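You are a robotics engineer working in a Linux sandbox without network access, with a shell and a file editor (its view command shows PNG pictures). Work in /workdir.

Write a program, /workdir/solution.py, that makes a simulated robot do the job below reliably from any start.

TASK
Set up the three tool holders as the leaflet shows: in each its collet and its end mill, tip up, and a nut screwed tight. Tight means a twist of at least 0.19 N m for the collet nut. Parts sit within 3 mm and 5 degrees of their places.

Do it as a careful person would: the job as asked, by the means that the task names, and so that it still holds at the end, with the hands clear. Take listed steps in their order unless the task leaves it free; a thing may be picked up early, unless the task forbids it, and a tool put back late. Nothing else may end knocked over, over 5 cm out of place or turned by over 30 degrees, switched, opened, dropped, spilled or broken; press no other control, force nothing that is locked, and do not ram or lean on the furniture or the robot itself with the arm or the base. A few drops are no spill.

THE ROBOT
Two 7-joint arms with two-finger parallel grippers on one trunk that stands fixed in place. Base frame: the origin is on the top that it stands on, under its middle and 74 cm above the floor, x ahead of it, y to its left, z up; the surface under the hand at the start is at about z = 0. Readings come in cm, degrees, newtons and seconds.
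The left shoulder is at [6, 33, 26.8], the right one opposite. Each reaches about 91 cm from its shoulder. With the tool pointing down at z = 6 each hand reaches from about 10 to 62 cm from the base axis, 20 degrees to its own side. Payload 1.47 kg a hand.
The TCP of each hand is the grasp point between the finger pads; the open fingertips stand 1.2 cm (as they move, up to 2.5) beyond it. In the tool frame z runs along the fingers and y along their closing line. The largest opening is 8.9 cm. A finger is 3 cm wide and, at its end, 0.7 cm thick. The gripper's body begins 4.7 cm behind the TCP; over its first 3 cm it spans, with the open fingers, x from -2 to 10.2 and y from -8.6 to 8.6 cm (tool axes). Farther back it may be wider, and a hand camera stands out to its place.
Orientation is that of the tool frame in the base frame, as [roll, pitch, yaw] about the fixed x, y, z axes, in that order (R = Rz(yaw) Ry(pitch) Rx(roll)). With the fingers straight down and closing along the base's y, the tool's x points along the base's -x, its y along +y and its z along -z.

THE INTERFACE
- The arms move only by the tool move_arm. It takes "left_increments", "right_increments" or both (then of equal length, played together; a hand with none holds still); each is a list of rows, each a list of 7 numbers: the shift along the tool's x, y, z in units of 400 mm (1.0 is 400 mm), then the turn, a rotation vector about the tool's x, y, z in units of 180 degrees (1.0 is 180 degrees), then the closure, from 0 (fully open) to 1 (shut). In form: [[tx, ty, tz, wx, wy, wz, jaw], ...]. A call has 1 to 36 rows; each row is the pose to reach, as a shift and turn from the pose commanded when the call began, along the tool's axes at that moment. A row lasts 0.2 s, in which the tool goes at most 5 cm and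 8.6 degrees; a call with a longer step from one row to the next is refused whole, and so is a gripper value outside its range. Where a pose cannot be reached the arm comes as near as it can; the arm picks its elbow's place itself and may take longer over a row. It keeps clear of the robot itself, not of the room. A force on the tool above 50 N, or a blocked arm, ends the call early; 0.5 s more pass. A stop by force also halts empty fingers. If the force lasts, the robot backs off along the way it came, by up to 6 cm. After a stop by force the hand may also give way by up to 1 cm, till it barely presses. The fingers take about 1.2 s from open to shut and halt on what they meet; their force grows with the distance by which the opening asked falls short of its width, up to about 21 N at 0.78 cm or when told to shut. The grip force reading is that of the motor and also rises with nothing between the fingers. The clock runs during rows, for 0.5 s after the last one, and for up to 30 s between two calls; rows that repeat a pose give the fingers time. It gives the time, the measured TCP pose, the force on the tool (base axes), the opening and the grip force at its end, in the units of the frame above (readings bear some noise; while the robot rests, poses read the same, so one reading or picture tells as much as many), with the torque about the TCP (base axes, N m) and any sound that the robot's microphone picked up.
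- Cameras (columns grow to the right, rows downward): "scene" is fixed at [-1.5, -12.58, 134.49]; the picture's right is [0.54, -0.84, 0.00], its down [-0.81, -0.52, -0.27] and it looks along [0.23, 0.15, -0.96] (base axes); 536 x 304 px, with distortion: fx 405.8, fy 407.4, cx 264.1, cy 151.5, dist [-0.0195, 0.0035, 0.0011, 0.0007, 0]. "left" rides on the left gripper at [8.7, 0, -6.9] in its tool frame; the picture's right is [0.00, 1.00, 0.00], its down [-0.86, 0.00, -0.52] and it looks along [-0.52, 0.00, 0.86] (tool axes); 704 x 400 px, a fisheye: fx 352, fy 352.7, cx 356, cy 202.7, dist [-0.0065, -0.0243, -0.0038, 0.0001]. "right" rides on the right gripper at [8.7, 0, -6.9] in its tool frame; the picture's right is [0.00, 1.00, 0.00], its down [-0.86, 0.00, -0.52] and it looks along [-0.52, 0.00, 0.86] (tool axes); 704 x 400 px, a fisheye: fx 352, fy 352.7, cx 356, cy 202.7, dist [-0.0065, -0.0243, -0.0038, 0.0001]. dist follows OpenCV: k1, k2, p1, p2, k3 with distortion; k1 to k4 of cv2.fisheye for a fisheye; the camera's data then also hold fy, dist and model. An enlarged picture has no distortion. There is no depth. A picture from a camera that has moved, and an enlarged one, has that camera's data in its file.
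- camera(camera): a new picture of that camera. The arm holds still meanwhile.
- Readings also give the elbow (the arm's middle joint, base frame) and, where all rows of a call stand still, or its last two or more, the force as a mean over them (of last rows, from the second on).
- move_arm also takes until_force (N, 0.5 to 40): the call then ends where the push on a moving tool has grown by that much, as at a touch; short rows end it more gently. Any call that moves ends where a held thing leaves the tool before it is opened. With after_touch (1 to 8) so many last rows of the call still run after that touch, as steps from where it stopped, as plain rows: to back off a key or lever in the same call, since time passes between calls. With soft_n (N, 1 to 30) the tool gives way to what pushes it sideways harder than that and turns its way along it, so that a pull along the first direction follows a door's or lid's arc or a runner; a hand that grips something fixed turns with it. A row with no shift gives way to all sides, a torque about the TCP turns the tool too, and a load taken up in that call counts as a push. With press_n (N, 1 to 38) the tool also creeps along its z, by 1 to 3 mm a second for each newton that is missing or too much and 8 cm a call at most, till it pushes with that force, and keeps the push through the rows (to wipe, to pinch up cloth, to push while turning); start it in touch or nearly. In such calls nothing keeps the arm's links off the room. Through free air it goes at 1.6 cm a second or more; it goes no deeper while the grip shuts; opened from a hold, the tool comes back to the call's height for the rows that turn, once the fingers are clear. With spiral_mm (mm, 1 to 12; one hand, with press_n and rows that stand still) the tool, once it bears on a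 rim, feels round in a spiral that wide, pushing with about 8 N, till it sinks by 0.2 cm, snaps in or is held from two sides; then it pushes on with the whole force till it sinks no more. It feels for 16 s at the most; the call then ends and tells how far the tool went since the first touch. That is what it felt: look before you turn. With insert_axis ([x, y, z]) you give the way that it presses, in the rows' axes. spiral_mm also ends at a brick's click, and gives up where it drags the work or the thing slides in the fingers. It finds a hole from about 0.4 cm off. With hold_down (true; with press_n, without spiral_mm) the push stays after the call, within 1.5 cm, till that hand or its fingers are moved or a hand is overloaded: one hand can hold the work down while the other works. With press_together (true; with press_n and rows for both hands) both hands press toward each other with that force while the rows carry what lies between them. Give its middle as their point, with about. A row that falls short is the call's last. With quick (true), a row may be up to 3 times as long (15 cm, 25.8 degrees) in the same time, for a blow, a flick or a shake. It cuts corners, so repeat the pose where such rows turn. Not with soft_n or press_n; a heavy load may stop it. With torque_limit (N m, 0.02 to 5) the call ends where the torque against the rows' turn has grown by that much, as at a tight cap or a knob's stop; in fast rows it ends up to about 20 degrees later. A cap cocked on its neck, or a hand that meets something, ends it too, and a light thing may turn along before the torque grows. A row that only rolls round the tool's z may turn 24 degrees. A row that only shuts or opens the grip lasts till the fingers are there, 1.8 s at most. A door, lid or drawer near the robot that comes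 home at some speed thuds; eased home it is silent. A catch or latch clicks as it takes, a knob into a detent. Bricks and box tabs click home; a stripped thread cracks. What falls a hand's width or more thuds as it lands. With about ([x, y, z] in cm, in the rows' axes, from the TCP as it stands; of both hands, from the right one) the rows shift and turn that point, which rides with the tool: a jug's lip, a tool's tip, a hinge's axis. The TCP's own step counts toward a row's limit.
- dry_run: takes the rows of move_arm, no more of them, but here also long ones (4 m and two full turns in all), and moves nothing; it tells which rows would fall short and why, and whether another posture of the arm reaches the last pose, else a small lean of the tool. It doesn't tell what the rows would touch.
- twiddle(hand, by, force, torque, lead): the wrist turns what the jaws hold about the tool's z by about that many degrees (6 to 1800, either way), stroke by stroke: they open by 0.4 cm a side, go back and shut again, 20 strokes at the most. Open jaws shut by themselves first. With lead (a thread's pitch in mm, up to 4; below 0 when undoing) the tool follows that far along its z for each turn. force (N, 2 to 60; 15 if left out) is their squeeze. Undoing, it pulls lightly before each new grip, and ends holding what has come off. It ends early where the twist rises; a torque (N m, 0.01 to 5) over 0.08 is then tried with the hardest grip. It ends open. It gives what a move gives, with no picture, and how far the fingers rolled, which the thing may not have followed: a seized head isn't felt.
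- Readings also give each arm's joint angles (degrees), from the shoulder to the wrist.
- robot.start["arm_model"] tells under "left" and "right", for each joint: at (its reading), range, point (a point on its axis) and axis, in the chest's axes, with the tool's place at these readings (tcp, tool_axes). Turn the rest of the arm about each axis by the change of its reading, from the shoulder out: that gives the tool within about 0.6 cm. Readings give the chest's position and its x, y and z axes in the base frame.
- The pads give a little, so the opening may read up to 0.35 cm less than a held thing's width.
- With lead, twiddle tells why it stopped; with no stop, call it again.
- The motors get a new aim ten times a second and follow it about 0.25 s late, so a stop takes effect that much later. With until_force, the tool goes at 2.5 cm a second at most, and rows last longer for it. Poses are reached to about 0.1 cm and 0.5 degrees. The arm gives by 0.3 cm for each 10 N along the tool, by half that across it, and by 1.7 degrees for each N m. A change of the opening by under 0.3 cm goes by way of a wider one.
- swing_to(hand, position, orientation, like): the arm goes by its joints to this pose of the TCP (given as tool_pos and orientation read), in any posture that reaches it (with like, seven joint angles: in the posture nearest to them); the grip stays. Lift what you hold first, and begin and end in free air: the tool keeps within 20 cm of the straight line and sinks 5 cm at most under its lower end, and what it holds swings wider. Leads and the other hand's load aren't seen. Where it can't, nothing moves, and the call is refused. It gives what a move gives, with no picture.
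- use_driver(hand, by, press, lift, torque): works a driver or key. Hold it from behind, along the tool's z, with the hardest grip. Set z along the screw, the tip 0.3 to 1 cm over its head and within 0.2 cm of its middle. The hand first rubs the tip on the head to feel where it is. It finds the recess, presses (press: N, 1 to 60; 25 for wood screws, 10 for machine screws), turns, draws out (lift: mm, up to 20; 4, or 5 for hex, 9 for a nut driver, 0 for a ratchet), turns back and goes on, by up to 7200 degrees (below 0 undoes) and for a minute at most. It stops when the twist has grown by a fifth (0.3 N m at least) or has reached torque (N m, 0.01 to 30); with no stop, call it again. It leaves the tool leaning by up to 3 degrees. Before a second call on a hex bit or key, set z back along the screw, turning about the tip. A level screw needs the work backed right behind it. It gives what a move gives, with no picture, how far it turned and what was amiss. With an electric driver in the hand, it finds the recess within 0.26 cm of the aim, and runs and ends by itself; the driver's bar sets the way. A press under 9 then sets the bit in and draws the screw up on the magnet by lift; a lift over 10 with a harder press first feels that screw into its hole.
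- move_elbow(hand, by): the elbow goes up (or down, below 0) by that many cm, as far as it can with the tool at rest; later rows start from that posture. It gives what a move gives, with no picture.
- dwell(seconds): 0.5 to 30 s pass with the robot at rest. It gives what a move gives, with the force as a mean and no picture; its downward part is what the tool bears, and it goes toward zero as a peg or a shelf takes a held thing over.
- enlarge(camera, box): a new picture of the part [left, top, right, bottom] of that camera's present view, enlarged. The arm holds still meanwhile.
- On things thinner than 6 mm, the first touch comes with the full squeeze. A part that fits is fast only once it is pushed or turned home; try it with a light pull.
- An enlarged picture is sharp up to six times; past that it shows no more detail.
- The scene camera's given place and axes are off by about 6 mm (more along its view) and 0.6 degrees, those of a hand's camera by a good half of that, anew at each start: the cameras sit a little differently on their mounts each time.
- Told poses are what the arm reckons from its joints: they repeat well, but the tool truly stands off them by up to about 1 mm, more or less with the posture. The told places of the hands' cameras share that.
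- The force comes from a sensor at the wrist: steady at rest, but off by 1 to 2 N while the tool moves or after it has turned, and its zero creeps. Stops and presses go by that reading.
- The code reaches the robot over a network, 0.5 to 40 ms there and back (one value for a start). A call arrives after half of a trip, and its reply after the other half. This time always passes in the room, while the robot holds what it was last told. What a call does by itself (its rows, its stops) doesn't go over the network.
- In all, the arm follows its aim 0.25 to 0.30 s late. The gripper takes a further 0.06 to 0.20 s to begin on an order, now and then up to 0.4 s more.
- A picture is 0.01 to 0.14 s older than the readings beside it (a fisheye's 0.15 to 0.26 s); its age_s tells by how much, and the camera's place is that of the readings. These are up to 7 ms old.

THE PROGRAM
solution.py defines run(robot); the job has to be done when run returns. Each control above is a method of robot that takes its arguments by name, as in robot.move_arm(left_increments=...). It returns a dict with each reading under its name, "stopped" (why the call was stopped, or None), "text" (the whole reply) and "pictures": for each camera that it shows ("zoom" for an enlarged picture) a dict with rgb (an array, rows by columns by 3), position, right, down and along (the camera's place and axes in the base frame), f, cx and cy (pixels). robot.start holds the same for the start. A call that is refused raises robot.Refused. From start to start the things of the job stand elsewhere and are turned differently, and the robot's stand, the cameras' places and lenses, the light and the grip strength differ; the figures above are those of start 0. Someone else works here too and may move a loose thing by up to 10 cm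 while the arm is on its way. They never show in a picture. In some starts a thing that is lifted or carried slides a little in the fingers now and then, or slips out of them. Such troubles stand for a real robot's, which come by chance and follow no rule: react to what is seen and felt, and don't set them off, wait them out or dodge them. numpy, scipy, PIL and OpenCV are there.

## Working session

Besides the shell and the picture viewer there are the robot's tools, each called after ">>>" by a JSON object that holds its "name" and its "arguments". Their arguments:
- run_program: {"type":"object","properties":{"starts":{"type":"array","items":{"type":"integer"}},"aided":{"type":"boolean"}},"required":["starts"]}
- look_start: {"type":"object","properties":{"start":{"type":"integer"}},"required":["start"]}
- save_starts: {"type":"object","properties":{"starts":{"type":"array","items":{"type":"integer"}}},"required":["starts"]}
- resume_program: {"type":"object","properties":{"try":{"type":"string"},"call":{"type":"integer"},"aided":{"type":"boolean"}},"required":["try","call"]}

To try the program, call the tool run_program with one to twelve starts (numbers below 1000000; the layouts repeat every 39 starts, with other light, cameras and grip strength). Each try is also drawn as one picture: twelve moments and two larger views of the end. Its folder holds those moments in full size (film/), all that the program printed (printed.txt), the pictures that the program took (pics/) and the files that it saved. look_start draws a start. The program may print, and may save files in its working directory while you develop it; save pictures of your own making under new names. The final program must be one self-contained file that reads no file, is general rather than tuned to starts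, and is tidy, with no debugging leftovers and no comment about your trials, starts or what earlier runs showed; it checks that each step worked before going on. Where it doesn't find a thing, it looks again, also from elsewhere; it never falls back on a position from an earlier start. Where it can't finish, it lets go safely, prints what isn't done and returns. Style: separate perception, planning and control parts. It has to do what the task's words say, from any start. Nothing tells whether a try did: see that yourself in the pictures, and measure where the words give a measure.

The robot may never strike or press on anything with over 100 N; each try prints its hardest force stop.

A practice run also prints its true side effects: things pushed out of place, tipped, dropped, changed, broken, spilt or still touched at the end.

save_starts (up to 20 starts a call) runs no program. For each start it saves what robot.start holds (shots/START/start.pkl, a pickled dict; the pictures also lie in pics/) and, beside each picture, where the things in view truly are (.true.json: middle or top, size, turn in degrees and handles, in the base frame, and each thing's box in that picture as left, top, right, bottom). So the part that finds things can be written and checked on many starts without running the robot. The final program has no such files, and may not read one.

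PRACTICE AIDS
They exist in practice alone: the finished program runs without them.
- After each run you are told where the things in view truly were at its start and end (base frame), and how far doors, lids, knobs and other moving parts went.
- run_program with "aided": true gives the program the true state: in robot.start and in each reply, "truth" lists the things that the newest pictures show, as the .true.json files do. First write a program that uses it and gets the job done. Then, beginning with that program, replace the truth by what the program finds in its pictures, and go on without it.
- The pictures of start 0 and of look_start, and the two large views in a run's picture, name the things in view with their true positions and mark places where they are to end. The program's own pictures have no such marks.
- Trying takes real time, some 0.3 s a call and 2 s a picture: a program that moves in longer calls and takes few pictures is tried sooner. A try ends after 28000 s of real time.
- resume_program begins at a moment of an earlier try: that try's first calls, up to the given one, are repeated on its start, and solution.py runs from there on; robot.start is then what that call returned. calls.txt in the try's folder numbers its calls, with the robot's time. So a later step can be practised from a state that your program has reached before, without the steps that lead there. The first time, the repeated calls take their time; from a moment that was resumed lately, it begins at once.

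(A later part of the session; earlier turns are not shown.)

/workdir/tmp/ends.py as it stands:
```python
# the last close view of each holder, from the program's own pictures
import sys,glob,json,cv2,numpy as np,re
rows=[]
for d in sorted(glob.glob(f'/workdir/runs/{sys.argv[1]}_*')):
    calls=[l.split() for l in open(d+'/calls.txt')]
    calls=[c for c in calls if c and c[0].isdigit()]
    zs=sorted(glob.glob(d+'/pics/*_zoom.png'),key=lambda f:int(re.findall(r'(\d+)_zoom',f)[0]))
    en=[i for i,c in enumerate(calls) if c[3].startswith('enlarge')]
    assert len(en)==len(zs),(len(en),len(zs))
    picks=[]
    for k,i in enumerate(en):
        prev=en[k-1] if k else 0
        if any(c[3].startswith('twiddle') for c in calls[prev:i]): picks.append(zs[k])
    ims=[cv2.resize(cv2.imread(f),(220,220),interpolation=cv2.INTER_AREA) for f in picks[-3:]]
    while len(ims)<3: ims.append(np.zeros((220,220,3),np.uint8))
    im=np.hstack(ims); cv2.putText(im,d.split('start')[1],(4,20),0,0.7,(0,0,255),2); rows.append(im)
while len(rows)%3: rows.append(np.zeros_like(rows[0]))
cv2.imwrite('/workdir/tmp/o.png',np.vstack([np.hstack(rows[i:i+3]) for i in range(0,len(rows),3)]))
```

>>> {"name": "run_program", "arguments": {"starts": [224,225,226,227,228,229,230,231,232,233,234,235]}}

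```text
start 224: the program ran to its end; ended at 856 s after 405 calls; force stops 0; side effects: none; picture: runs/030_start224/film.png
truly, at the start (base frame, cm): setting block middle [21.2, 3.6, 6.7], turned 94.0 degrees; small collet middle [43.0, 27.4, 2.9], turned -33.0 degrees; small end mill middle [28.4, -16.4, 4.6], turned -93.0 degrees; medium collet middle [19.0, 31.3, 2.1], turned 117.0 degrees; medium end mill middle [35.2, -19.8, 5.0], turned -93.0 degrees; large collet middle [48.1, 38.1, 2.1], turned -167.0 degrees; large end mill middle [42.0, -23.3, 5.4], turned -93.0 degrees; collet nut middle [29.1, 30.2, 1.9], turned 114.0 degrees; collet nut middle [43.1, 20.1, 1.6], turned 102.0 degrees; collet nut middle [44.0, 8.4, 1.1], turned -35.0 degrees; leaflet middle [63.4, 8.3, 13.3], turned -91.0 degrees; end mill board middle [34.8, -19.8, 1.7], turned -93.0 degrees; collet board middle [33.5, 30.5, 0.9], turned -90.0 degrees; blue t-shirt middle [61.9, -34.3, 4.4], its own corners (two of the hem, then the upper outer ends) [[61.8, -22.0, 0.2], [62.6, -36.2, 0.1], [52.3, -24.1, 0.1], [67.6, -27.1, 0.1]], the middle of its top edge [58.5, -47.9, 0.5], 13% lying open; grey t-shirt middle [61.4, 45.2, 5.4], its own corners (two of the hem, then the upper outer ends) [[58.5, 36.4, 0.2], [60.3, 41.2, 0.1], [67.5, 34.9, 1.7], [65.7, 38.0, 0.5]], the middle of its top edge [61.9, 48.2, 9.8], 10% lying open
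truly, at the end (base frame, cm): setting block middle [21.2, 3.6, 6.7], turned 94.0 degrees; small collet middle [25.4, -4.7, 12.4], turned -101.0 degrees; medium collet middle [15.7, 3.2, 12.4], turned 96.0 degrees; medium end mill middle [15.7, 3.2, 14.5], turned -46.0 degrees; large collet middle [24.3, 12.3, 12.4], turned 90.0 degrees; large end mill middle [24.3, 12.3, 14.9], turned -40.0 degrees; collet nut middle [24.4, 12.3, 13.3], turned 154.0 degrees; collet nut middle [15.7, 3.2, 13.3], turned 122.0 degrees; collet nut middle [25.4, -4.7, 13.3], turned -41.0 degrees; collet board middle [33.5, 30.5, 0.9], turned -90.0 degrees; end mill board middle [34.7, -19.8, 1.7], turned -94.0 degrees; grey t-shirt middle [61.3, 45.2, 5.3], its own corners (two of the hem, then the upper outer ends) [[58.5, 36.4, 0.2], [60.3, 41.2, 0.1], [67.5, 34.9, 1.7], [65.7, 38.0, 0.5]], the middle of its top edge [61.8, 48.1, 9.8], 10% lying open; blue t-shirt middle [61.9, -34.3, 4.4], its own corners (two of the hem, then the upper outer ends) [[61.8, -22.0, 0.2], [62.6, -36.2, 0.1], [52.3, -24.1, 0.1], [67.6, -27.1, 0.1]], the middle of its top edge [58.5, -47.9, 0.5], 13% lying open
nut: the fingers stand at 0.0 cm
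All three holders are set up and tight.

start 225: the program ran to its end; ended at 863 s after 389 calls; force stops 0; side effects: none; picture: runs/030_start225/film.png
truly, at the start (base frame, cm): setting block middle [28.2, -7.8, 6.7], turned -169.0 degrees; small collet middle [32.7, 15.0, 2.9], turned 66.0 degrees; small end mill middle [21.9, -31.5, 4.6], turned -90.0 degrees; medium collet middle [20.9, 25.6, 2.1], turned -157.0 degrees; medium end mill middle [28.9, -34.5, 5.0], turned -90.0 degrees; large collet middle [42.9, 7.7, 2.1], turned 177.0 degrees; large end mill middle [35.9, -37.5, 5.4], turned -90.0 degrees; collet nut middle [15.5, 11.6, 1.6], turned -31.0 degrees; collet nut middle [30.5, 29.2, 1.1], turned 16.0 degrees; collet nut middle [12.9, 21.6, 1.1], turned -162.0 degrees; leaflet middle [60.2, -3.9, 13.3], turned -90.0 degrees; blue t-shirt middle [56.9, -49.3, 4.4], its own corners (two of the hem, then the upper outer ends) [[56.8, -37.0, 0.2], [57.6, -51.2, 0.1], [47.3, -39.1, 0.1], [62.6, -42.1, 0.1]], the middle of its top edge [53.5, -62.9, 0.5], 13% lying open; end mill board middle [28.5, -34.5, 1.7], turned -90.0 degrees; collet board middle [28.5, 15.5, 0.9], turned -90.0 degrees
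truly, at the end (base frame, cm): setting block middle [28.2, -7.8, 6.7], turned -169.0 degrees; small collet middle [35.9, -2.5, 12.4], turned 58.0 degrees; medium collet middle [29.3, -13.2, 12.4], turned -127.0 degrees; medium end mill middle [29.4, -13.2, 14.5], turned -40.0 degrees; large collet middle [19.2, -5.8, 12.4], turned 101.0 degrees; large end mill middle [19.2, -5.9, 14.9], turned -22.0 degrees; collet nut middle [29.3, -13.2, 13.3], turned -168.0 degrees; collet nut middle [35.9, -2.6, 13.3], turned 33.0 degrees; collet nut middle [19.2, -5.8, 13.3], turned -123.0 degrees; end mill board middle [28.5, -34.5, 1.7], turned -90.0 degrees; blue t-shirt middle [56.9, -49.3, 4.4], its own corners (two of the hem, then the upper outer ends) [[56.8, -37.0, 0.2], [57.6, -51.2, 0.1], [47.3, -39.1, 0.1], [62.6, -42.1, 0.1]], the middle of its top edge [53.5, -62.9, 0.5], 13% lying open; grey t-shirt middle [56.4, 30.2, 5.4], its own corners (two of the hem, then the upper outer ends) [[53.5, 21.4, 0.2], [55.3, 26.2, 0.1], [62.5, 19.9, 1.7], [60.7, 23.0, 0.5]], the middle of its top edge [56.9, 33.2, 9.8], 10% lying open; collet board middle [28.5, 15.5, 0.9], turned -90.0 degrees
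All three holders are set up and tight.

start 226: the program ran to its end; ended at 847 s after 402 calls; force stops 0; side effects: none; picture: runs/030_start226/film.png
truly, at the start (base frame, cm): setting block middle [26.2, 4.6, 6.7], turned -149.0 degrees; small collet middle [47.5, 7.1, 2.1], turned -180.0 degrees; small end mill middle [26.9, -16.5, 4.6], turned -90.0 degrees; medium collet middle [20.3, 36.2, 2.1], turned 74.0 degrees; medium end mill middle [33.9, -19.5, 5.0], turned -90.0 degrees; large collet middle [47.8, 13.5, 2.1], turned -44.0 degrees; large end mill middle [40.9, -22.5, 5.4], turned -90.0 degrees; collet nut middle [37.9, 42.6, 1.1], turned -8.0 degrees; collet nut middle [47.8, 25.4, 1.1], turned -107.0 degrees; collet nut middle [28.4, 43.5, 1.1], turned 120.0 degrees; end mill board middle [33.5, -19.5, 1.7], turned -90.0 degrees; blue t-shirt middle [61.9, -34.3, 4.4], its own corners (two of the hem, then the upper outer ends) [[61.8, -22.0, 0.2], [62.6, -36.2, 0.1], [52.3, -24.1, 0.1], [67.6, -27.1, 0.1]], the middle of its top edge [58.5, -47.9, 0.5], 13% lying open; leaflet middle [63.0, 3.6, 13.3], turned -92.0 degrees; collet board middle [33.8, 29.8, 0.9], turned -90.0 degrees
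truly, at the end (base frame, cm): setting block middle [26.2, 4.6, 6.7], turned -149.0 degrees; small collet middle [31.7, 12.1, 12.4], turned 86.0 degrees; small end mill middle [31.7, 12.1, 14.1], turned -64.0 degrees; medium collet middle [29.1, -0.1, 12.4], turned 55.0 degrees; medium end mill middle [29.1, -0.1, 14.5], turned -62.0 degrees; large collet middle [17.1, 3.4, 12.4], turned -75.0 degrees; large end mill middle [17.1, 3.4, 14.9], turned -40.0 degrees; collet nut middle [29.1, -0.1, 13.3], turned -124.0 degrees; collet nut middle [31.7, 12.1, 13.3], turned -140.0 degrees; collet nut middle [17.1, 3.4, 13.3], turned 6.0 degrees; collet board middle [33.8, 29.8, 0.9], turned -90.0 degrees; end mill board middle [33.5, -19.5, 1.7], turned -90.0 degrees; grey t-shirt middle [61.4, 45.2, 5.4], its own corners (two of the hem, then the upper outer ends) [[58.5, 36.4, 0.2], [60.3, 41.2, 0.1], [67.5, 34.9, 1.7], [65.7, 38.0, 0.5]], the middle of its top edge [61.9, 48.2, 9.8], 10% lying open; blue t-shirt middle [61.9, -34.3, 4.4], its own corners (two of the hem, then the upper outer ends) [[61.8, -22.0, 0.2], [62.6, -36.2, 0.1], [52.3, -24.1, 0.1], [67.6, -27.1, 0.1]], the middle of its top edge [58.5, -47.9, 0.5], 13% lying open
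nut: the fingers stand at 0.0 cm
All three holders are set up and tight.

start 227: the program ran to its end; ended at 909 s after 391 calls; force stops 0; side effects: none; picture: runs/030_start227/film.png
truly, at the start (base frame, cm): setting block middle [23.1, -5.0, 6.7], turned -108.0 degrees; small collet middle [17.7, 33.4, 2.1], turned -11.0 degrees; small end mill middle [21.9, -26.5, 4.6], turned -90.0 degrees; medium collet middle [42.9, -1.3, 2.1], turned -89.0 degrees; medium end mill middle [28.9, -29.5, 5.0], turned -90.0 degrees; large collet middle [24.6, 18.6, 2.9], turned -77.0 degrees; large end mill middle [35.9, -32.5, 5.4], turned -90.0 degrees; collet nut middle [25.8, 28.9, 1.9], turned 140.0 degrees; collet nut middle [41.4, 20.6, 1.6], turned -39.0 degrees; collet nut middle [43.5, 12.1, 1.1], turned -171.0 degrees; blue t-shirt middle [56.9, -44.3, 4.4], its own corners (two of the hem, then the upper outer ends) [[56.8, -32.0, 0.2], [57.6, -46.2, 0.1], [47.3, -34.1, 0.1], [62.6, -37.1, 0.1]], the middle of its top edge [53.5, -57.9, 0.5], 13% lying open; end mill board middle [28.5, -29.5, 1.7], turned -90.0 degrees; leaflet middle [59.9, -4.3, 13.3], turned -90.0 degrees; collet board middle [28.5, 20.5, 0.9], turned -90.0 degrees
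truly, at the end (base frame, cm): setting block middle [23.1, -5.0, 6.7], turned -108.0 degrees; small collet middle [22.3, 4.3, 12.4], turned -45.0 degrees; small end mill middle [22.3, 4.3, 14.1], turned -59.0 degrees; medium end mill middle [28.3, -6.7, 14.5], turned -52.0 degrees; large collet middle [16.9, -11.9, 12.4], turned -177.0 degrees; large end mill middle [16.9, -11.9, 14.9], turned -30.0 degrees; collet nut middle [16.9, -11.9, 13.3], turned 98.0 degrees; collet nut middle [28.3, -6.7, 13.3], turned -94.0 degrees; collet nut middle [22.3, 4.2, 13.3], turned 152.0 degrees; end mill board middle [28.5, -29.5, 1.7], turned -90.0 degrees; grey t-shirt middle [56.4, 35.2, 5.4], its own corners (two of the hem, then the upper outer ends) [[53.5, 26.4, 0.2], [55.3, 31.2, 0.1], [62.5, 24.9, 1.7], [60.7, 28.0, 0.5]], the middle of its top edge [56.9, 38.2, 9.8], 10% lying open; collet board middle [28.5, 20.5, 0.9], turned -90.0 degrees; blue t-shirt middle [56.9, -44.3, 4.4], its own corners (two of the hem, then the upper outer ends) [[56.8, -32.0, 0.2], [57.6, -46.2, 0.1], [47.3, -34.1, 0.1], [62.6, -37.1, 0.1]], the middle of its top edge [53.5, -57.9, 0.5], 13% lying open
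All three holders are set up and tight.

start 228: the program ran to its end; ended at 857 s after 387 calls; force stops 0; side effects: none; picture: runs/030_start228/film.png
truly, at the start (base frame, cm): setting block middle [27.1, -3.6, 6.7], turned -89.0 degrees; small collet middle [38.1, 21.6, 2.9], turned -82.0 degrees; small end mill middle [23.7, -26.1, 4.6], turned -87.0 degrees; medium collet middle [25.8, 30.6, 2.1], turned 163.0 degrees; medium end mill middle [30.8, -28.7, 5.0], turned -87.0 degrees; large collet middle [40.6, -0.7, 2.1], turned -179.0 degrees; large end mill middle [38.0, -31.3, 5.4], turned -87.0 degrees; collet nut middle [15.8, 25.7, 1.6], turned 92.0 degrees; collet nut middle [32.2, 31.9, 1.1], turned 3.0 degrees; collet nut middle [40.5, 28.6, 1.6], turned 171.0 degrees; end mill board middle [30.4, -28.8, 1.7], turned -87.0 degrees; leaflet middle [59.1, -8.4, 13.3], turned -93.0 degrees; collet board middle [28.5, 20.5, 0.9], turned -90.0 degrees
truly, at the end (base frame, cm): setting block middle [27.1, -3.6, 6.7], turned -89.0 degrees; small collet middle [23.3, 4.8, 12.4], turned -163.0 degrees; small end mill middle [23.3, 4.9, 14.1], turned -54.0 degrees; medium collet middle [32.7, -3.5, 12.4], turned 127.0 degrees; medium end mill middle [32.7, -3.5, 14.5], turned -45.0 degrees; large collet middle [23.7, -12.2, 12.4], turned -116.0 degrees; large end mill middle [23.6, -12.2, 14.9], turned -36.0 degrees; collet nut middle [23.7, -12.2, 13.3], turned 142.0 degrees; collet nut middle [23.3, 4.8, 13.3], turned 29.0 degrees; collet nut middle [32.7, -3.5, 13.3], turned 77.0 degrees; end mill board middle [30.4, -28.8, 1.7], turned -87.0 degrees; grey t-shirt middle [56.2, 35.2, 5.2], its own corners (two of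 the hem, then the upper outer ends) [[53.5, 26.4, 0.2], [55.3, 31.2, 0.1], [62.6, 24.9, 1.6], [60.7, 27.9, 0.5]], the middle of its top edge [56.3, 37.9, 9.7], 10% lying open; collet board middle [28.5, 20.5, 0.9], turned -90.0 degrees; blue t-shirt middle [56.9, -44.3, 4.4], its own corners (two of the hem, then the upper outer ends) [[56.8, -32.0, 0.2], [57.6, -46.2, 0.1], [47.3, -34.2, 0.1], [62.6, -37.2, 0.1]], the middle of its top edge [53.5, -58.0, 0.5], 13% lying open
All three holders are set up and tight.

start 229: the program ran to its end; ended at 910 s after 406 calls; force stops 0; side effects: none; picture: runs/030_start229/film.png
truly, at the start (base frame, cm): setting block middle [35.6, -4.7, 6.7], turned 109.0 degrees; small collet middle [17.6, 26.3, 2.1], turned -67.0 degrees; small end mill middle [26.9, -26.5, 4.6], turned -90.0 degrees; medium collet middle [28.3, 32.7, 1.5], turned -180.0 degrees; medium end mill middle [33.9, -29.5, 5.0], turned -90.0 degrees; large collet middle [34.0, 33.5, 1.5], turned 2.0 degrees; large end mill middle [40.9, -32.5, 5.4], turned -90.0 degrees; collet nut middle [25.9, 15.9, 2.0], turned 162.0 degrees; collet nut middle [41.5, 30.1, 1.7], turned -20.0 degrees; collet nut middle [47.4, 19.6, 1.1], turned 107.0 degrees; end mill board middle [33.5, -29.5, 1.7], turned -90.0 degrees; leaflet middle [64.0, 0.9, 13.3], turned -95.0 degrees; collet board middle [33.5, 20.5, 0.9], turned -90.0 degrees; blue t-shirt middle [61.9, -44.3, 4.4], its own corners (two of the hem, then the upper outer ends) [[61.8, -32.0, 0.2], [62.6, -46.2, 0.1], [52.3, -34.1, 0.1], [67.6, -37.1, 0.1]], the middle of its top edge [58.5, -57.9, 0.5], 13% lying open
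truly, at the end (base frame, cm): setting block middle [35.6, -4.7, 6.7], turned 109.0 degrees; small end mill middle [41.8, -11.6, 14.1], turned -76.0 degrees; medium end mill middle [30.4, -6.4, 14.5], turned -44.0 degrees; large collet middle [36.4, 4.6, 12.4], turned 116.0 degrees; large end mill middle [36.4, 4.6, 14.9], turned -42.0 degrees; collet nut middle [30.4, -6.4, 13.3], turned 78.0 degrees; collet nut middle [36.4, 4.5, 13.3], turned -148.0 degrees; collet nut middle [41.8, -11.6, 13.3], turned 63.0 degrees; end mill board middle [33.5, -29.5, 1.7], turned -90.0 degrees; collet board middle [33.5, 20.5, 0.9], turned -90.0 degrees; grey t-shirt middle [61.4, 35.2, 5.4], its own corners (two of the hem, then the upper outer ends) [[58.5, 26.4, 0.2], [60.3, 31.2, 0.1], [67.5, 24.9, 1.7], [65.7, 28.0, 0.5]], the middle of its top edge [61.9, 38.2, 9.8], 10% lying open; blue t-shirt middle [61.9, -44.3, 4.4], its own corners (two of the hem, then the upper outer ends) [[61.8, -32.0, 0.2], [62.6, -46.2, 0.1], [52.3, -34.1, 0.1], [67.6, -37.1, 0.1]], the middle of its top edge [58.5, -57.9, 0.5], 13% lying open
All three holders are set up and tight.

start 230: the program ran to its end; ended at 890 s after 411 calls; force stops 0; side effects: none; picture: runs/030_start230/film.png
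truly, at the start (base frame, cm): setting block middle [26.9, 0.0, 6.7], turned -90.0 degrees; small collet middle [13.5, 19.3, 2.1], turned 87.0 degrees; small end mill middle [22.6, -21.4, 4.6], turned -84.0 degrees; medium collet middle [41.1, 19.7, 2.1], turned 47.0 degrees; medium end mill middle [29.9, -23.6, 5.0], turned -84.0 degrees; large collet middle [12.0, 12.3, 2.1], turned -146.0 degrees; large end mill middle [37.2, -25.8, 5.4], turned -84.0 degrees; collet nut middle [22.0, 39.1, 1.1], turned -70.0 degrees; collet nut middle [34.8, 38.9, 1.1], turned -44.0 degrees; collet nut middle [41.4, 6.0, 1.1], turned 160.0 degrees; leaflet middle [61.4, 2.2, 13.3], turned -91.0 degrees; collet board middle [28.1, 23.8, 0.9], turned -89.0 degrees; grey t-shirt middle [56.4, 40.2, 5.4], its own corners (two of the hem, then the upper outer ends) [[53.5, 31.4, 0.2], [55.3, 36.2, 0.1], [62.6, 29.9, 1.7], [60.7, 32.9, 0.5]], the middle of its top edge [56.9, 43.1, 9.8], 10% lying open; end mill board middle [29.5, -23.7, 1.7], turned -84.0 degrees
truly, at the end (base frame, cm): setting block middle [26.9, 0.0, 6.7], turned -90.0 degrees; small collet middle [23.3, 8.5, 12.4], turned 124.0 degrees; small end mill middle [23.3, 8.5, 14.1], turned -58.0 degrees; medium collet middle [32.5, 0.0, 12.4], turned 18.0 degrees; medium end mill middle [32.5, 0.0, 14.5], turned -59.0 degrees; large collet middle [23.3, -8.5, 12.4], turned -155.0 degrees; large end mill middle [23.3, -8.5, 14.9], turned -45.0 degrees; collet nut middle [23.3, -8.5, 13.3], turned -89.0 degrees; collet nut middle [32.5, 0.0, 13.3], turned -102.0 degrees; collet nut middle [23.3, 8.5, 13.3], turned 113.0 degrees; collet board middle [28.1, 23.8, 0.9], turned -89.0 degrees; end mill board middle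 [29.5, -23.7, 1.7], turned -84.0 degrees; grey t-shirt middle [56.4, 40.2, 5.4], its own corners (two of the hem, then the upper outer ends) [[53.5, 31.4, 0.2], [55.3, 36.2, 0.1], [62.5, 29.9, 1.6], [60.7, 32.9, 0.5]], the middle of its top edge [56.9, 43.1, 9.8], 10% lying open; blue t-shirt middle [56.9, -39.3, 4.4], its own corners (two of the hem, then the upper outer ends) [[56.8, -27.0, 0.2], [57.6, -41.2, 0.1], [47.3, -29.2, 0.1], [62.6, -32.2, 0.1]], the middle of its top edge [53.5, -53.0, 0.5], 13% lying open
nut: it has slipped out of the fingers
All three holders are set up and tight.

start 231: the program ran to its end; ended at 942 s after 438 calls; force stops 0; side effects: none; picture: runs/030_start231/film.png
truly, at the start (base frame, cm): setting block middle [26.9, 0.0, 6.7], turned -90.0 degrees; small collet middle [14.0, -6.7, 2.1], turned 27.0 degrees; small end mill middle [21.9, -21.5, 4.6], turned -90.0 degrees; medium collet middle [21.2, 19.2, 2.9], turned 60.0 degrees; medium end mill middle [28.9, -24.5, 5.0], turned -90.0 degrees; large collet middle [22.5, 35.4, 2.1], turned -91.0 degrees; large end mill middle [35.9, -27.5, 5.4], turned -90.0 degrees; collet nut middle [43.4, 18.0, 1.1], turned -111.0 degrees; collet nut middle [12.5, 15.4, 1.1], turned -113.0 degrees; collet nut middle [41.9, 31.4, 1.6], turned 10.0 degrees; leaflet middle [59.4, -2.6, 13.3], turned -89.0 degrees; blue t-shirt middle [56.9, -39.3, 4.4], its own corners (two of the hem, then the upper outer ends) [[56.8, -27.0, 0.2], [57.6, -41.2, 0.1], [47.3, -29.2, 0.1], [62.6, -32.2, 0.1]], the middle of its top edge [53.5, -53.0, 0.5], 13% lying open; end mill board middle [28.5, -24.5, 1.7], turned -90.0 degrees; collet board middle [29.4, 25.4, 0.9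], turned -89.0 degrees
truly, at the end (base frame, cm): setting block middle [26.9, 0.0, 6.7], turned -90.0 degrees; small collet middle [23.3, 8.5, 12.4], turned -78.0 degrees; small end mill middle [23.3, 8.5, 14.1], turned -84.0 degrees; medium collet middle [32.5, 0.0, 12.4], turned 63.0 degrees; medium end mill middle [32.5, 0.0, 14.5], turned -60.0 degrees; large collet middle [23.3, -8.5, 12.4], turned -124.0 degrees; large end mill middle [23.3, -8.5, 14.9], turned -52.0 degrees; collet nut middle [23.3, 8.5, 13.3], turned 46.0 degrees; collet nut middle [23.3, -8.5, 13.3], turned -82.0 degrees; collet nut middle [32.5, 0.0, 13.3], turned -86.0 degrees; collet board middle [29.4, 25.4, 0.9], turned -89.0 degrees; end mill board middle [28.5, -24.5, 1.7], turned -90.0 degrees; grey t-shirt middle [56.3, 40.2, 5.2], its own corners (two of the hem, then the upper outer ends) [[53.5, 31.4, 0.2], [55.3, 36.2, 0.1], [62.5, 29.9, 1.6], [60.7, 32.9, 0.5]], the middle of its top edge [56.8, 43.1, 9.8], 10% lying open; blue t-shirt middle [56.9, -39.3, 4.4], its own corners (two of the hem, then the upper outer ends) [[56.8, -27.0, 0.2], [57.6, -41.2, 0.1], [47.3, -29.2, 0.1], [62.6, -32.2, 0.1]], the middle of its top edge [53.5, -53.0, 0.5], 13% lying open
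nut: it has slipped out of the fingers
nut: the right hand does not get there: swing_to is refused: it found no way there; nothing moved
All three holders are set up and tight.

start 232: the program ran to its end; ended at 872 s after 411 calls; force stops 0; side effects: none; picture: runs/030_start232/film.png
truly, at the start (base frame, cm): setting block middle [23.6, -0.3, 6.7], turned 172.0 degrees; small collet middle [41.8, 36.4, 2.1], turned 102.0 degrees; small end mill middle [23.3, -21.2, 4.6], turned -99.0 degrees; medium collet middle [29.0, 24.9, 2.9], turned -86.0 degrees; medium end mill middle [29.7, -25.3, 5.0], turned -99.0 degrees; large collet middle [42.2, 25.8, 2.1], turned 126.0 degrees; large end mill middle [36.1, -29.4, 5.4], turned -99.0 degrees; collet nut middle [16.6, 18.9, 1.7], turned 113.0 degrees; collet nut middle [24.7, 39.6, 1.1], turned 28.0 degrees; collet nut middle [28.6, 15.4, 1.7], turned 163.0 degrees; end mill board middle [29.3, -25.3, 1.7], turned -99.0 degrees; blue t-shirt middle [56.9, -39.3, 4.4], its own corners (two of the hem, then the upper outer ends) [[56.8, -27.0, 0.2], [57.6, -41.2, 0.1], [47.3, -29.1, 0.1], [62.6, -32.1, 0.1]], the middle of its top edge [53.5, -52.9, 0.5], 13% lying open; leaflet middle [58.4, 2.9, 13.3], turned -93.0 degrees; collet board middle [28.4, 25.0, 0.9], turned -90.0 degrees
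truly, at the end (base frame, cm): setting block middle [23.6, -0.3, 6.7], turned 172.0 degrees; small collet middle [32.6, 2.1, 12.4], turned -11.0 degrees; small end mill middle [32.6, 2.1, 14.1], turned -94.0 degrees; medium collet middle [22.8, -5.8, 12.4], turned -75.0 degrees; medium end mill middle [22.8, -5.8, 14.5], turned -56.0 degrees; large collet middle [15.7, 4.6, 12.4], turned 56.0 degrees; large end mill middle [15.7, 4.6, 14.9], turned -24.0 degrees; collet nut middle [15.7, 4.6, 13.3], turned 94.0 degrees; collet nut middle [32.5, 2.1, 13.3], turned -28.0 degrees; collet nut middle [22.8, -5.8, 13.3], turned 5.0 degrees; end mill board middle [29.2, -25.3, 1.7], turned -99.0 degrees; collet board middle [28.4, 25.0, 0.9], turned -90.0 degrees; grey t-shirt middle [56.4, 40.2, 5.4], its own corners (two of the hem, then the upper outer ends) [[53.5, 31.4, 0.2], [55.3, 36.2, 0.1], [62.5, 29.9, 1.6], [60.7, 33.0, 0.5]], the middle of its top edge [56.9, 43.2, 9.8], 10% lying open; blue t-shirt middle [56.9, -39.3, 4.4], its own corners (two of the hem, then the upper outer ends) [[56.8, -27.0, 0.2], [57.6, -41.2, 0.1], [47.3, -29.1, 0.1], [62.6, -32.1, 0.1]], the middle of its top edge [53.5, -52.9, 0.5], 13% lying open
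small collet: it is not seen where it was
All three holders are set up and tight.

start 233: the program ran to its end; ended at 952 s after 435 calls; force stops 0; side effects: none; picture: runs/030_start233/film.png
truly, at the start (base frame, cm): setting block middle [26.9, -10.0, 6.7], turned -90.0 degrees; small collet middle [13.9, 12.2, 1.5], turned -91.0 degrees; small end mill middle [21.7, -31.2, 4.6], turned -94.0 degrees; medium collet middle [31.3, 5.3, 2.3], turned -142.0 degrees; medium end mill middle [28.5, -34.6, 5.0], turned -94.0 degrees; large collet middle [14.0, -12.3, 2.1], turned 13.0 degrees; large end mill middle [35.3, -38.1, 5.4], turned -94.0 degrees; collet nut middle [12.1, 4.0, 1.1], turned -53.0 degrees; collet nut middle [16.4, 26.5, 1.1], turned -82.0 degrees; collet nut middle [42.8, -10.0, 1.1], turned 24.0 degrees; leaflet middle [60.1, -8.5, 13.3], turned -86.0 degrees; collet board middle [28.5, 15.5, 0.9], turned -90.0 degrees; end mill board middle [28.1, -34.6, 1.7], turned -94.0 degrees; blue t-shirt middle [56.9, -49.3, 4.4], its own corners (two of the hem, then the upper outer ends) [[56.8, -37.0, 0.2], [57.6, -51.2, 0.1], [47.3, -39.2, 0.1], [62.6, -42.2, 0.1]], the middle of its top edge [53.5, -63.0, 0.5], 13% lying open; grey t-shirt middle [56.4, 30.2, 5.4], its own corners (two of the hem, then the upper outer ends) [[53.5, 21.4, 0.2], [55.3, 26.2, 0.1], [62.6, 19.9, 1.7], [60.7, 22.9, 0.5]], the middle of its top edge [56.9, 33.1, 9.8], 10% lying open
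truly, at the end (base frame, cm): setting block middle [26.9, -10.0, 6.7], turned -90.0 degrees; small collet middle [23.3, -1.5, 12.4], turned -31.0 degrees; medium collet middle [32.5, -10.0, 12.4], turned 95.0 degrees; medium end mill middle [32.5, -10.0, 14.5], turned -49.0 degrees; large collet middle [23.3, -18.5, 12.4], turned 54.0 degrees; large end mill middle [23.3, -18.5, 14.9], turned -44.0 degrees; collet nut middle [32.5, -10.0, 13.3], turned 78.0 degrees; collet nut middle [23.3, -18.5, 13.3], turned -31.0 degrees; collet nut middle [23.3, -1.5, 13.3], turned 77.0 degrees; end mill board middle [28.1, -34.6, 1.7], turned -94.0 degrees; blue t-shirt middle [56.9, -49.3, 4.4], its own corners (two of the hem, then the upper outer ends) [[56.8, -37.0, 0.2], [57.6, -51.2, 0.1], [47.3, -39.2, 0.1], [62.6, -42.2, 0.1]], the middle of its top edge [53.5, -63.0, 0.5], 13% lying open; grey t-shirt middle [56.4, 30.2, 5.4], its own corners (two of the hem, then the upper outer ends) [[53.5, 21.4, 0.2], [55.3, 26.2, 0.1], [62.5, 19.9, 1.6], [60.7, 22.9, 0.5]], the middle of its top edge [56.9, 33.1, 9.8], 10% lying open; collet board middle [28.5, 15.5, 0.9], turned -90.0 degrees
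All three holders are set up and tight.

start 234: the program ran to its end; ended at 862 s after 400 calls; force stops 0; side effects: none; picture: runs/030_start234/film.png
truly, at the start (base frame, cm): setting block middle [32.1, 5.6, 6.7], turned 18.0 degrees; small collet middle [48.0, 22.3, 2.1], turned 167.0 degrees; small end mill middle [26.9, -16.5, 4.6], turned -90.0 degrees; medium collet middle [34.4, 42.8, 2.1], turned -142.0 degrees; medium end mill middle [33.9, -19.5, 5.0], turned -90.0 degrees; large collet middle [18.7, 38.4, 2.1], turned -27.0 degrees; large end mill middle [40.9, -22.5, 5.4], turned -90.0 degrees; collet nut middle [46.0, 41.8, 1.1], turned -174.0 degrees; collet nut middle [19.4, 26.5, 1.1], turned 114.0 degrees; collet nut middle [41.8, 29.6, 2.0], turned -177.0 degrees; end mill board middle [33.5, -19.5, 1.7], turned -90.0 degrees; leaflet middle [65.0, 11.8, 13.3], turned -87.0 degrees; collet board middle [33.5, 30.5, 0.9], turned -90.0 degrees; blue t-shirt middle [61.9, -34.3, 4.4], its own corners (two of the hem, then the upper outer ends) [[61.8, -22.0, 0.2], [62.6, -36.2, 0.1], [52.3, -24.1, 0.1], [67.6, -27.1, 0.1]], the middle of its top edge [58.5, -47.9, 0.5], 13% lying open
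truly, at the end (base frame, cm): setting block middle [32.1, 5.6, 6.7], turned 18.0 degrees; large collet middle [41.3, 4.7, 12.4], turned -27.0 degrees; large end mill middle [41.3, 4.7, 14.9], turned -60.0 degrees; collet nut middle [41.3, 4.7, 13.3], turned 135.0 degrees; collet board middle [33.5, 30.5, 0.9], turned -90.0 degrees; end mill board middle [33.5, -19.5, 1.7], turned -90.0 degrees; grey t-shirt middle [61.4, 45.2, 5.4], its own corners (two of the hem, then the upper outer ends) [[58.5, 36.4, 0.2], [60.3, 41.2, 0.1], [67.5, 34.9, 1.6], [65.7, 38.0, 0.5]], the middle of its top edge [61.8, 48.1, 9.8], 10% lying open; blue t-shirt middle [61.9, -34.3, 4.4], its own corners (two of the hem, then the upper outer ends) [[61.8, -22.0, 0.2], [62.6, -36.2, 0.1], [52.3, -24.1, 0.1], [67.6, -27.1, 0.1]], the middle of its top edge [58.5, -47.9, 0.5], 13% lying open
small collet: the fingers stand at 0.0 cm
All three holders are set up and tight.

start 235: the program ran to its end; ended at 829 s after 383 calls; force stops 0; side effects: none; picture: runs/030_start235/film.png
truly, at the start (base frame, cm): setting block middle [24.9, 7.7, 6.7], turned 0.0 degrees; small collet middle [34.3, 40.5, 2.1], turned -23.0 degrees; small end mill middle [29.9, -16.5, 4.6], turned -89.0 degrees; medium collet middle [49.5, 3.3, 2.1], turned -62.0 degrees; medium end mill middle [37.0, -19.3, 5.0], turned -89.0 degrees; large collet middle [28.4, 23.6, 2.9], turned 156.0 degrees; large end mill middle [44.0, -22.2, 5.4], turned -89.0 degrees; collet nut middle [24.9, 44.3, 1.1], turned -101.0 degrees; collet nut middle [20.7, 23.0, 1.6], turned 158.0 degrees; collet nut middle [45.3, 33.0, 1.8], turned -5.0 degrees; leaflet middle [64.3, 11.5, 13.3], turned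 -95.0 degrees; end mill board middle [36.6, -19.3, 1.7], turned -89.0 degrees; collet board middle [33.5, 30.5, 0.9], turned -90.0 degrees
truly, at the end (base frame, cm): setting block middle [24.9, 7.7, 6.7], turned 0.0 degrees; medium end mill middle [25.0, 13.3, 14.5], turned -43.0 degrees; large collet middle [33.4, 4.0, 12.4], turned 156.0 degrees; large end mill middle [33.4, 4.0, 14.9], turned -55.0 degrees; collet nut middle [25.0, 13.3, 13.3], turned -174.0 degrees; collet nut middle [33.4, 4.0, 13.3], turned 142.0 degrees; collet nut middle [16.4, 4.2, 13.3], turned -60.0 degrees; collet board middle [33.5, 30.5, 0.9], turned -90.0 degrees; end mill board middle [36.6, -19.3, 1.7], turned -89.0 degrees; grey t-shirt middle [61.4, 45.2, 5.4], its own corners (two of the hem, then the upper outer ends) [[58.5, 36.4, 0.2], [60.3, 41.2, 0.1], [67.6, 34.9, 1.7], [65.7, 37.9, 0.5]], the middle of its top edge [61.9, 48.1, 9.8], 10% lying open; blue t-shirt middle [61.9, -34.3, 4.4], its own corners (two of the hem, then the upper outer ends) [[61.8, -22.0, 0.2], [62.6, -36.2, 0.1], [52.3, -24.2, 0.1], [67.6, -27.2, 0.1]], the middle of its top edge [58.5, -48.0, 0.5], 13% lying open
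All three holders are set up and tight.
```

```bash
cd /workdir; python tmp/ends.py 030; cat runs/030_start231/printed.txt; grep -n -i "refus" runs/030_start231/calls.txt | cut -c1-260 | head -20; grep -h -o "stopped[^,]*" runs/030_start2*/calls.txt | sort | uniq -c | sort -rn | head; head -5 runs/030_start231/calls.txt | cut -c1-300
```

```text
nut: it has slipped out of the fingers
nut: the right hand does not get there: swing_to is refused: it found no way there; nothing moved
All three holders are set up and tight.
1 2.1 s swing_to
2 4.6 s swing_to
3 7.4 s swing_to
4 10.1 s swing_to
5 11.2 s dwell
```

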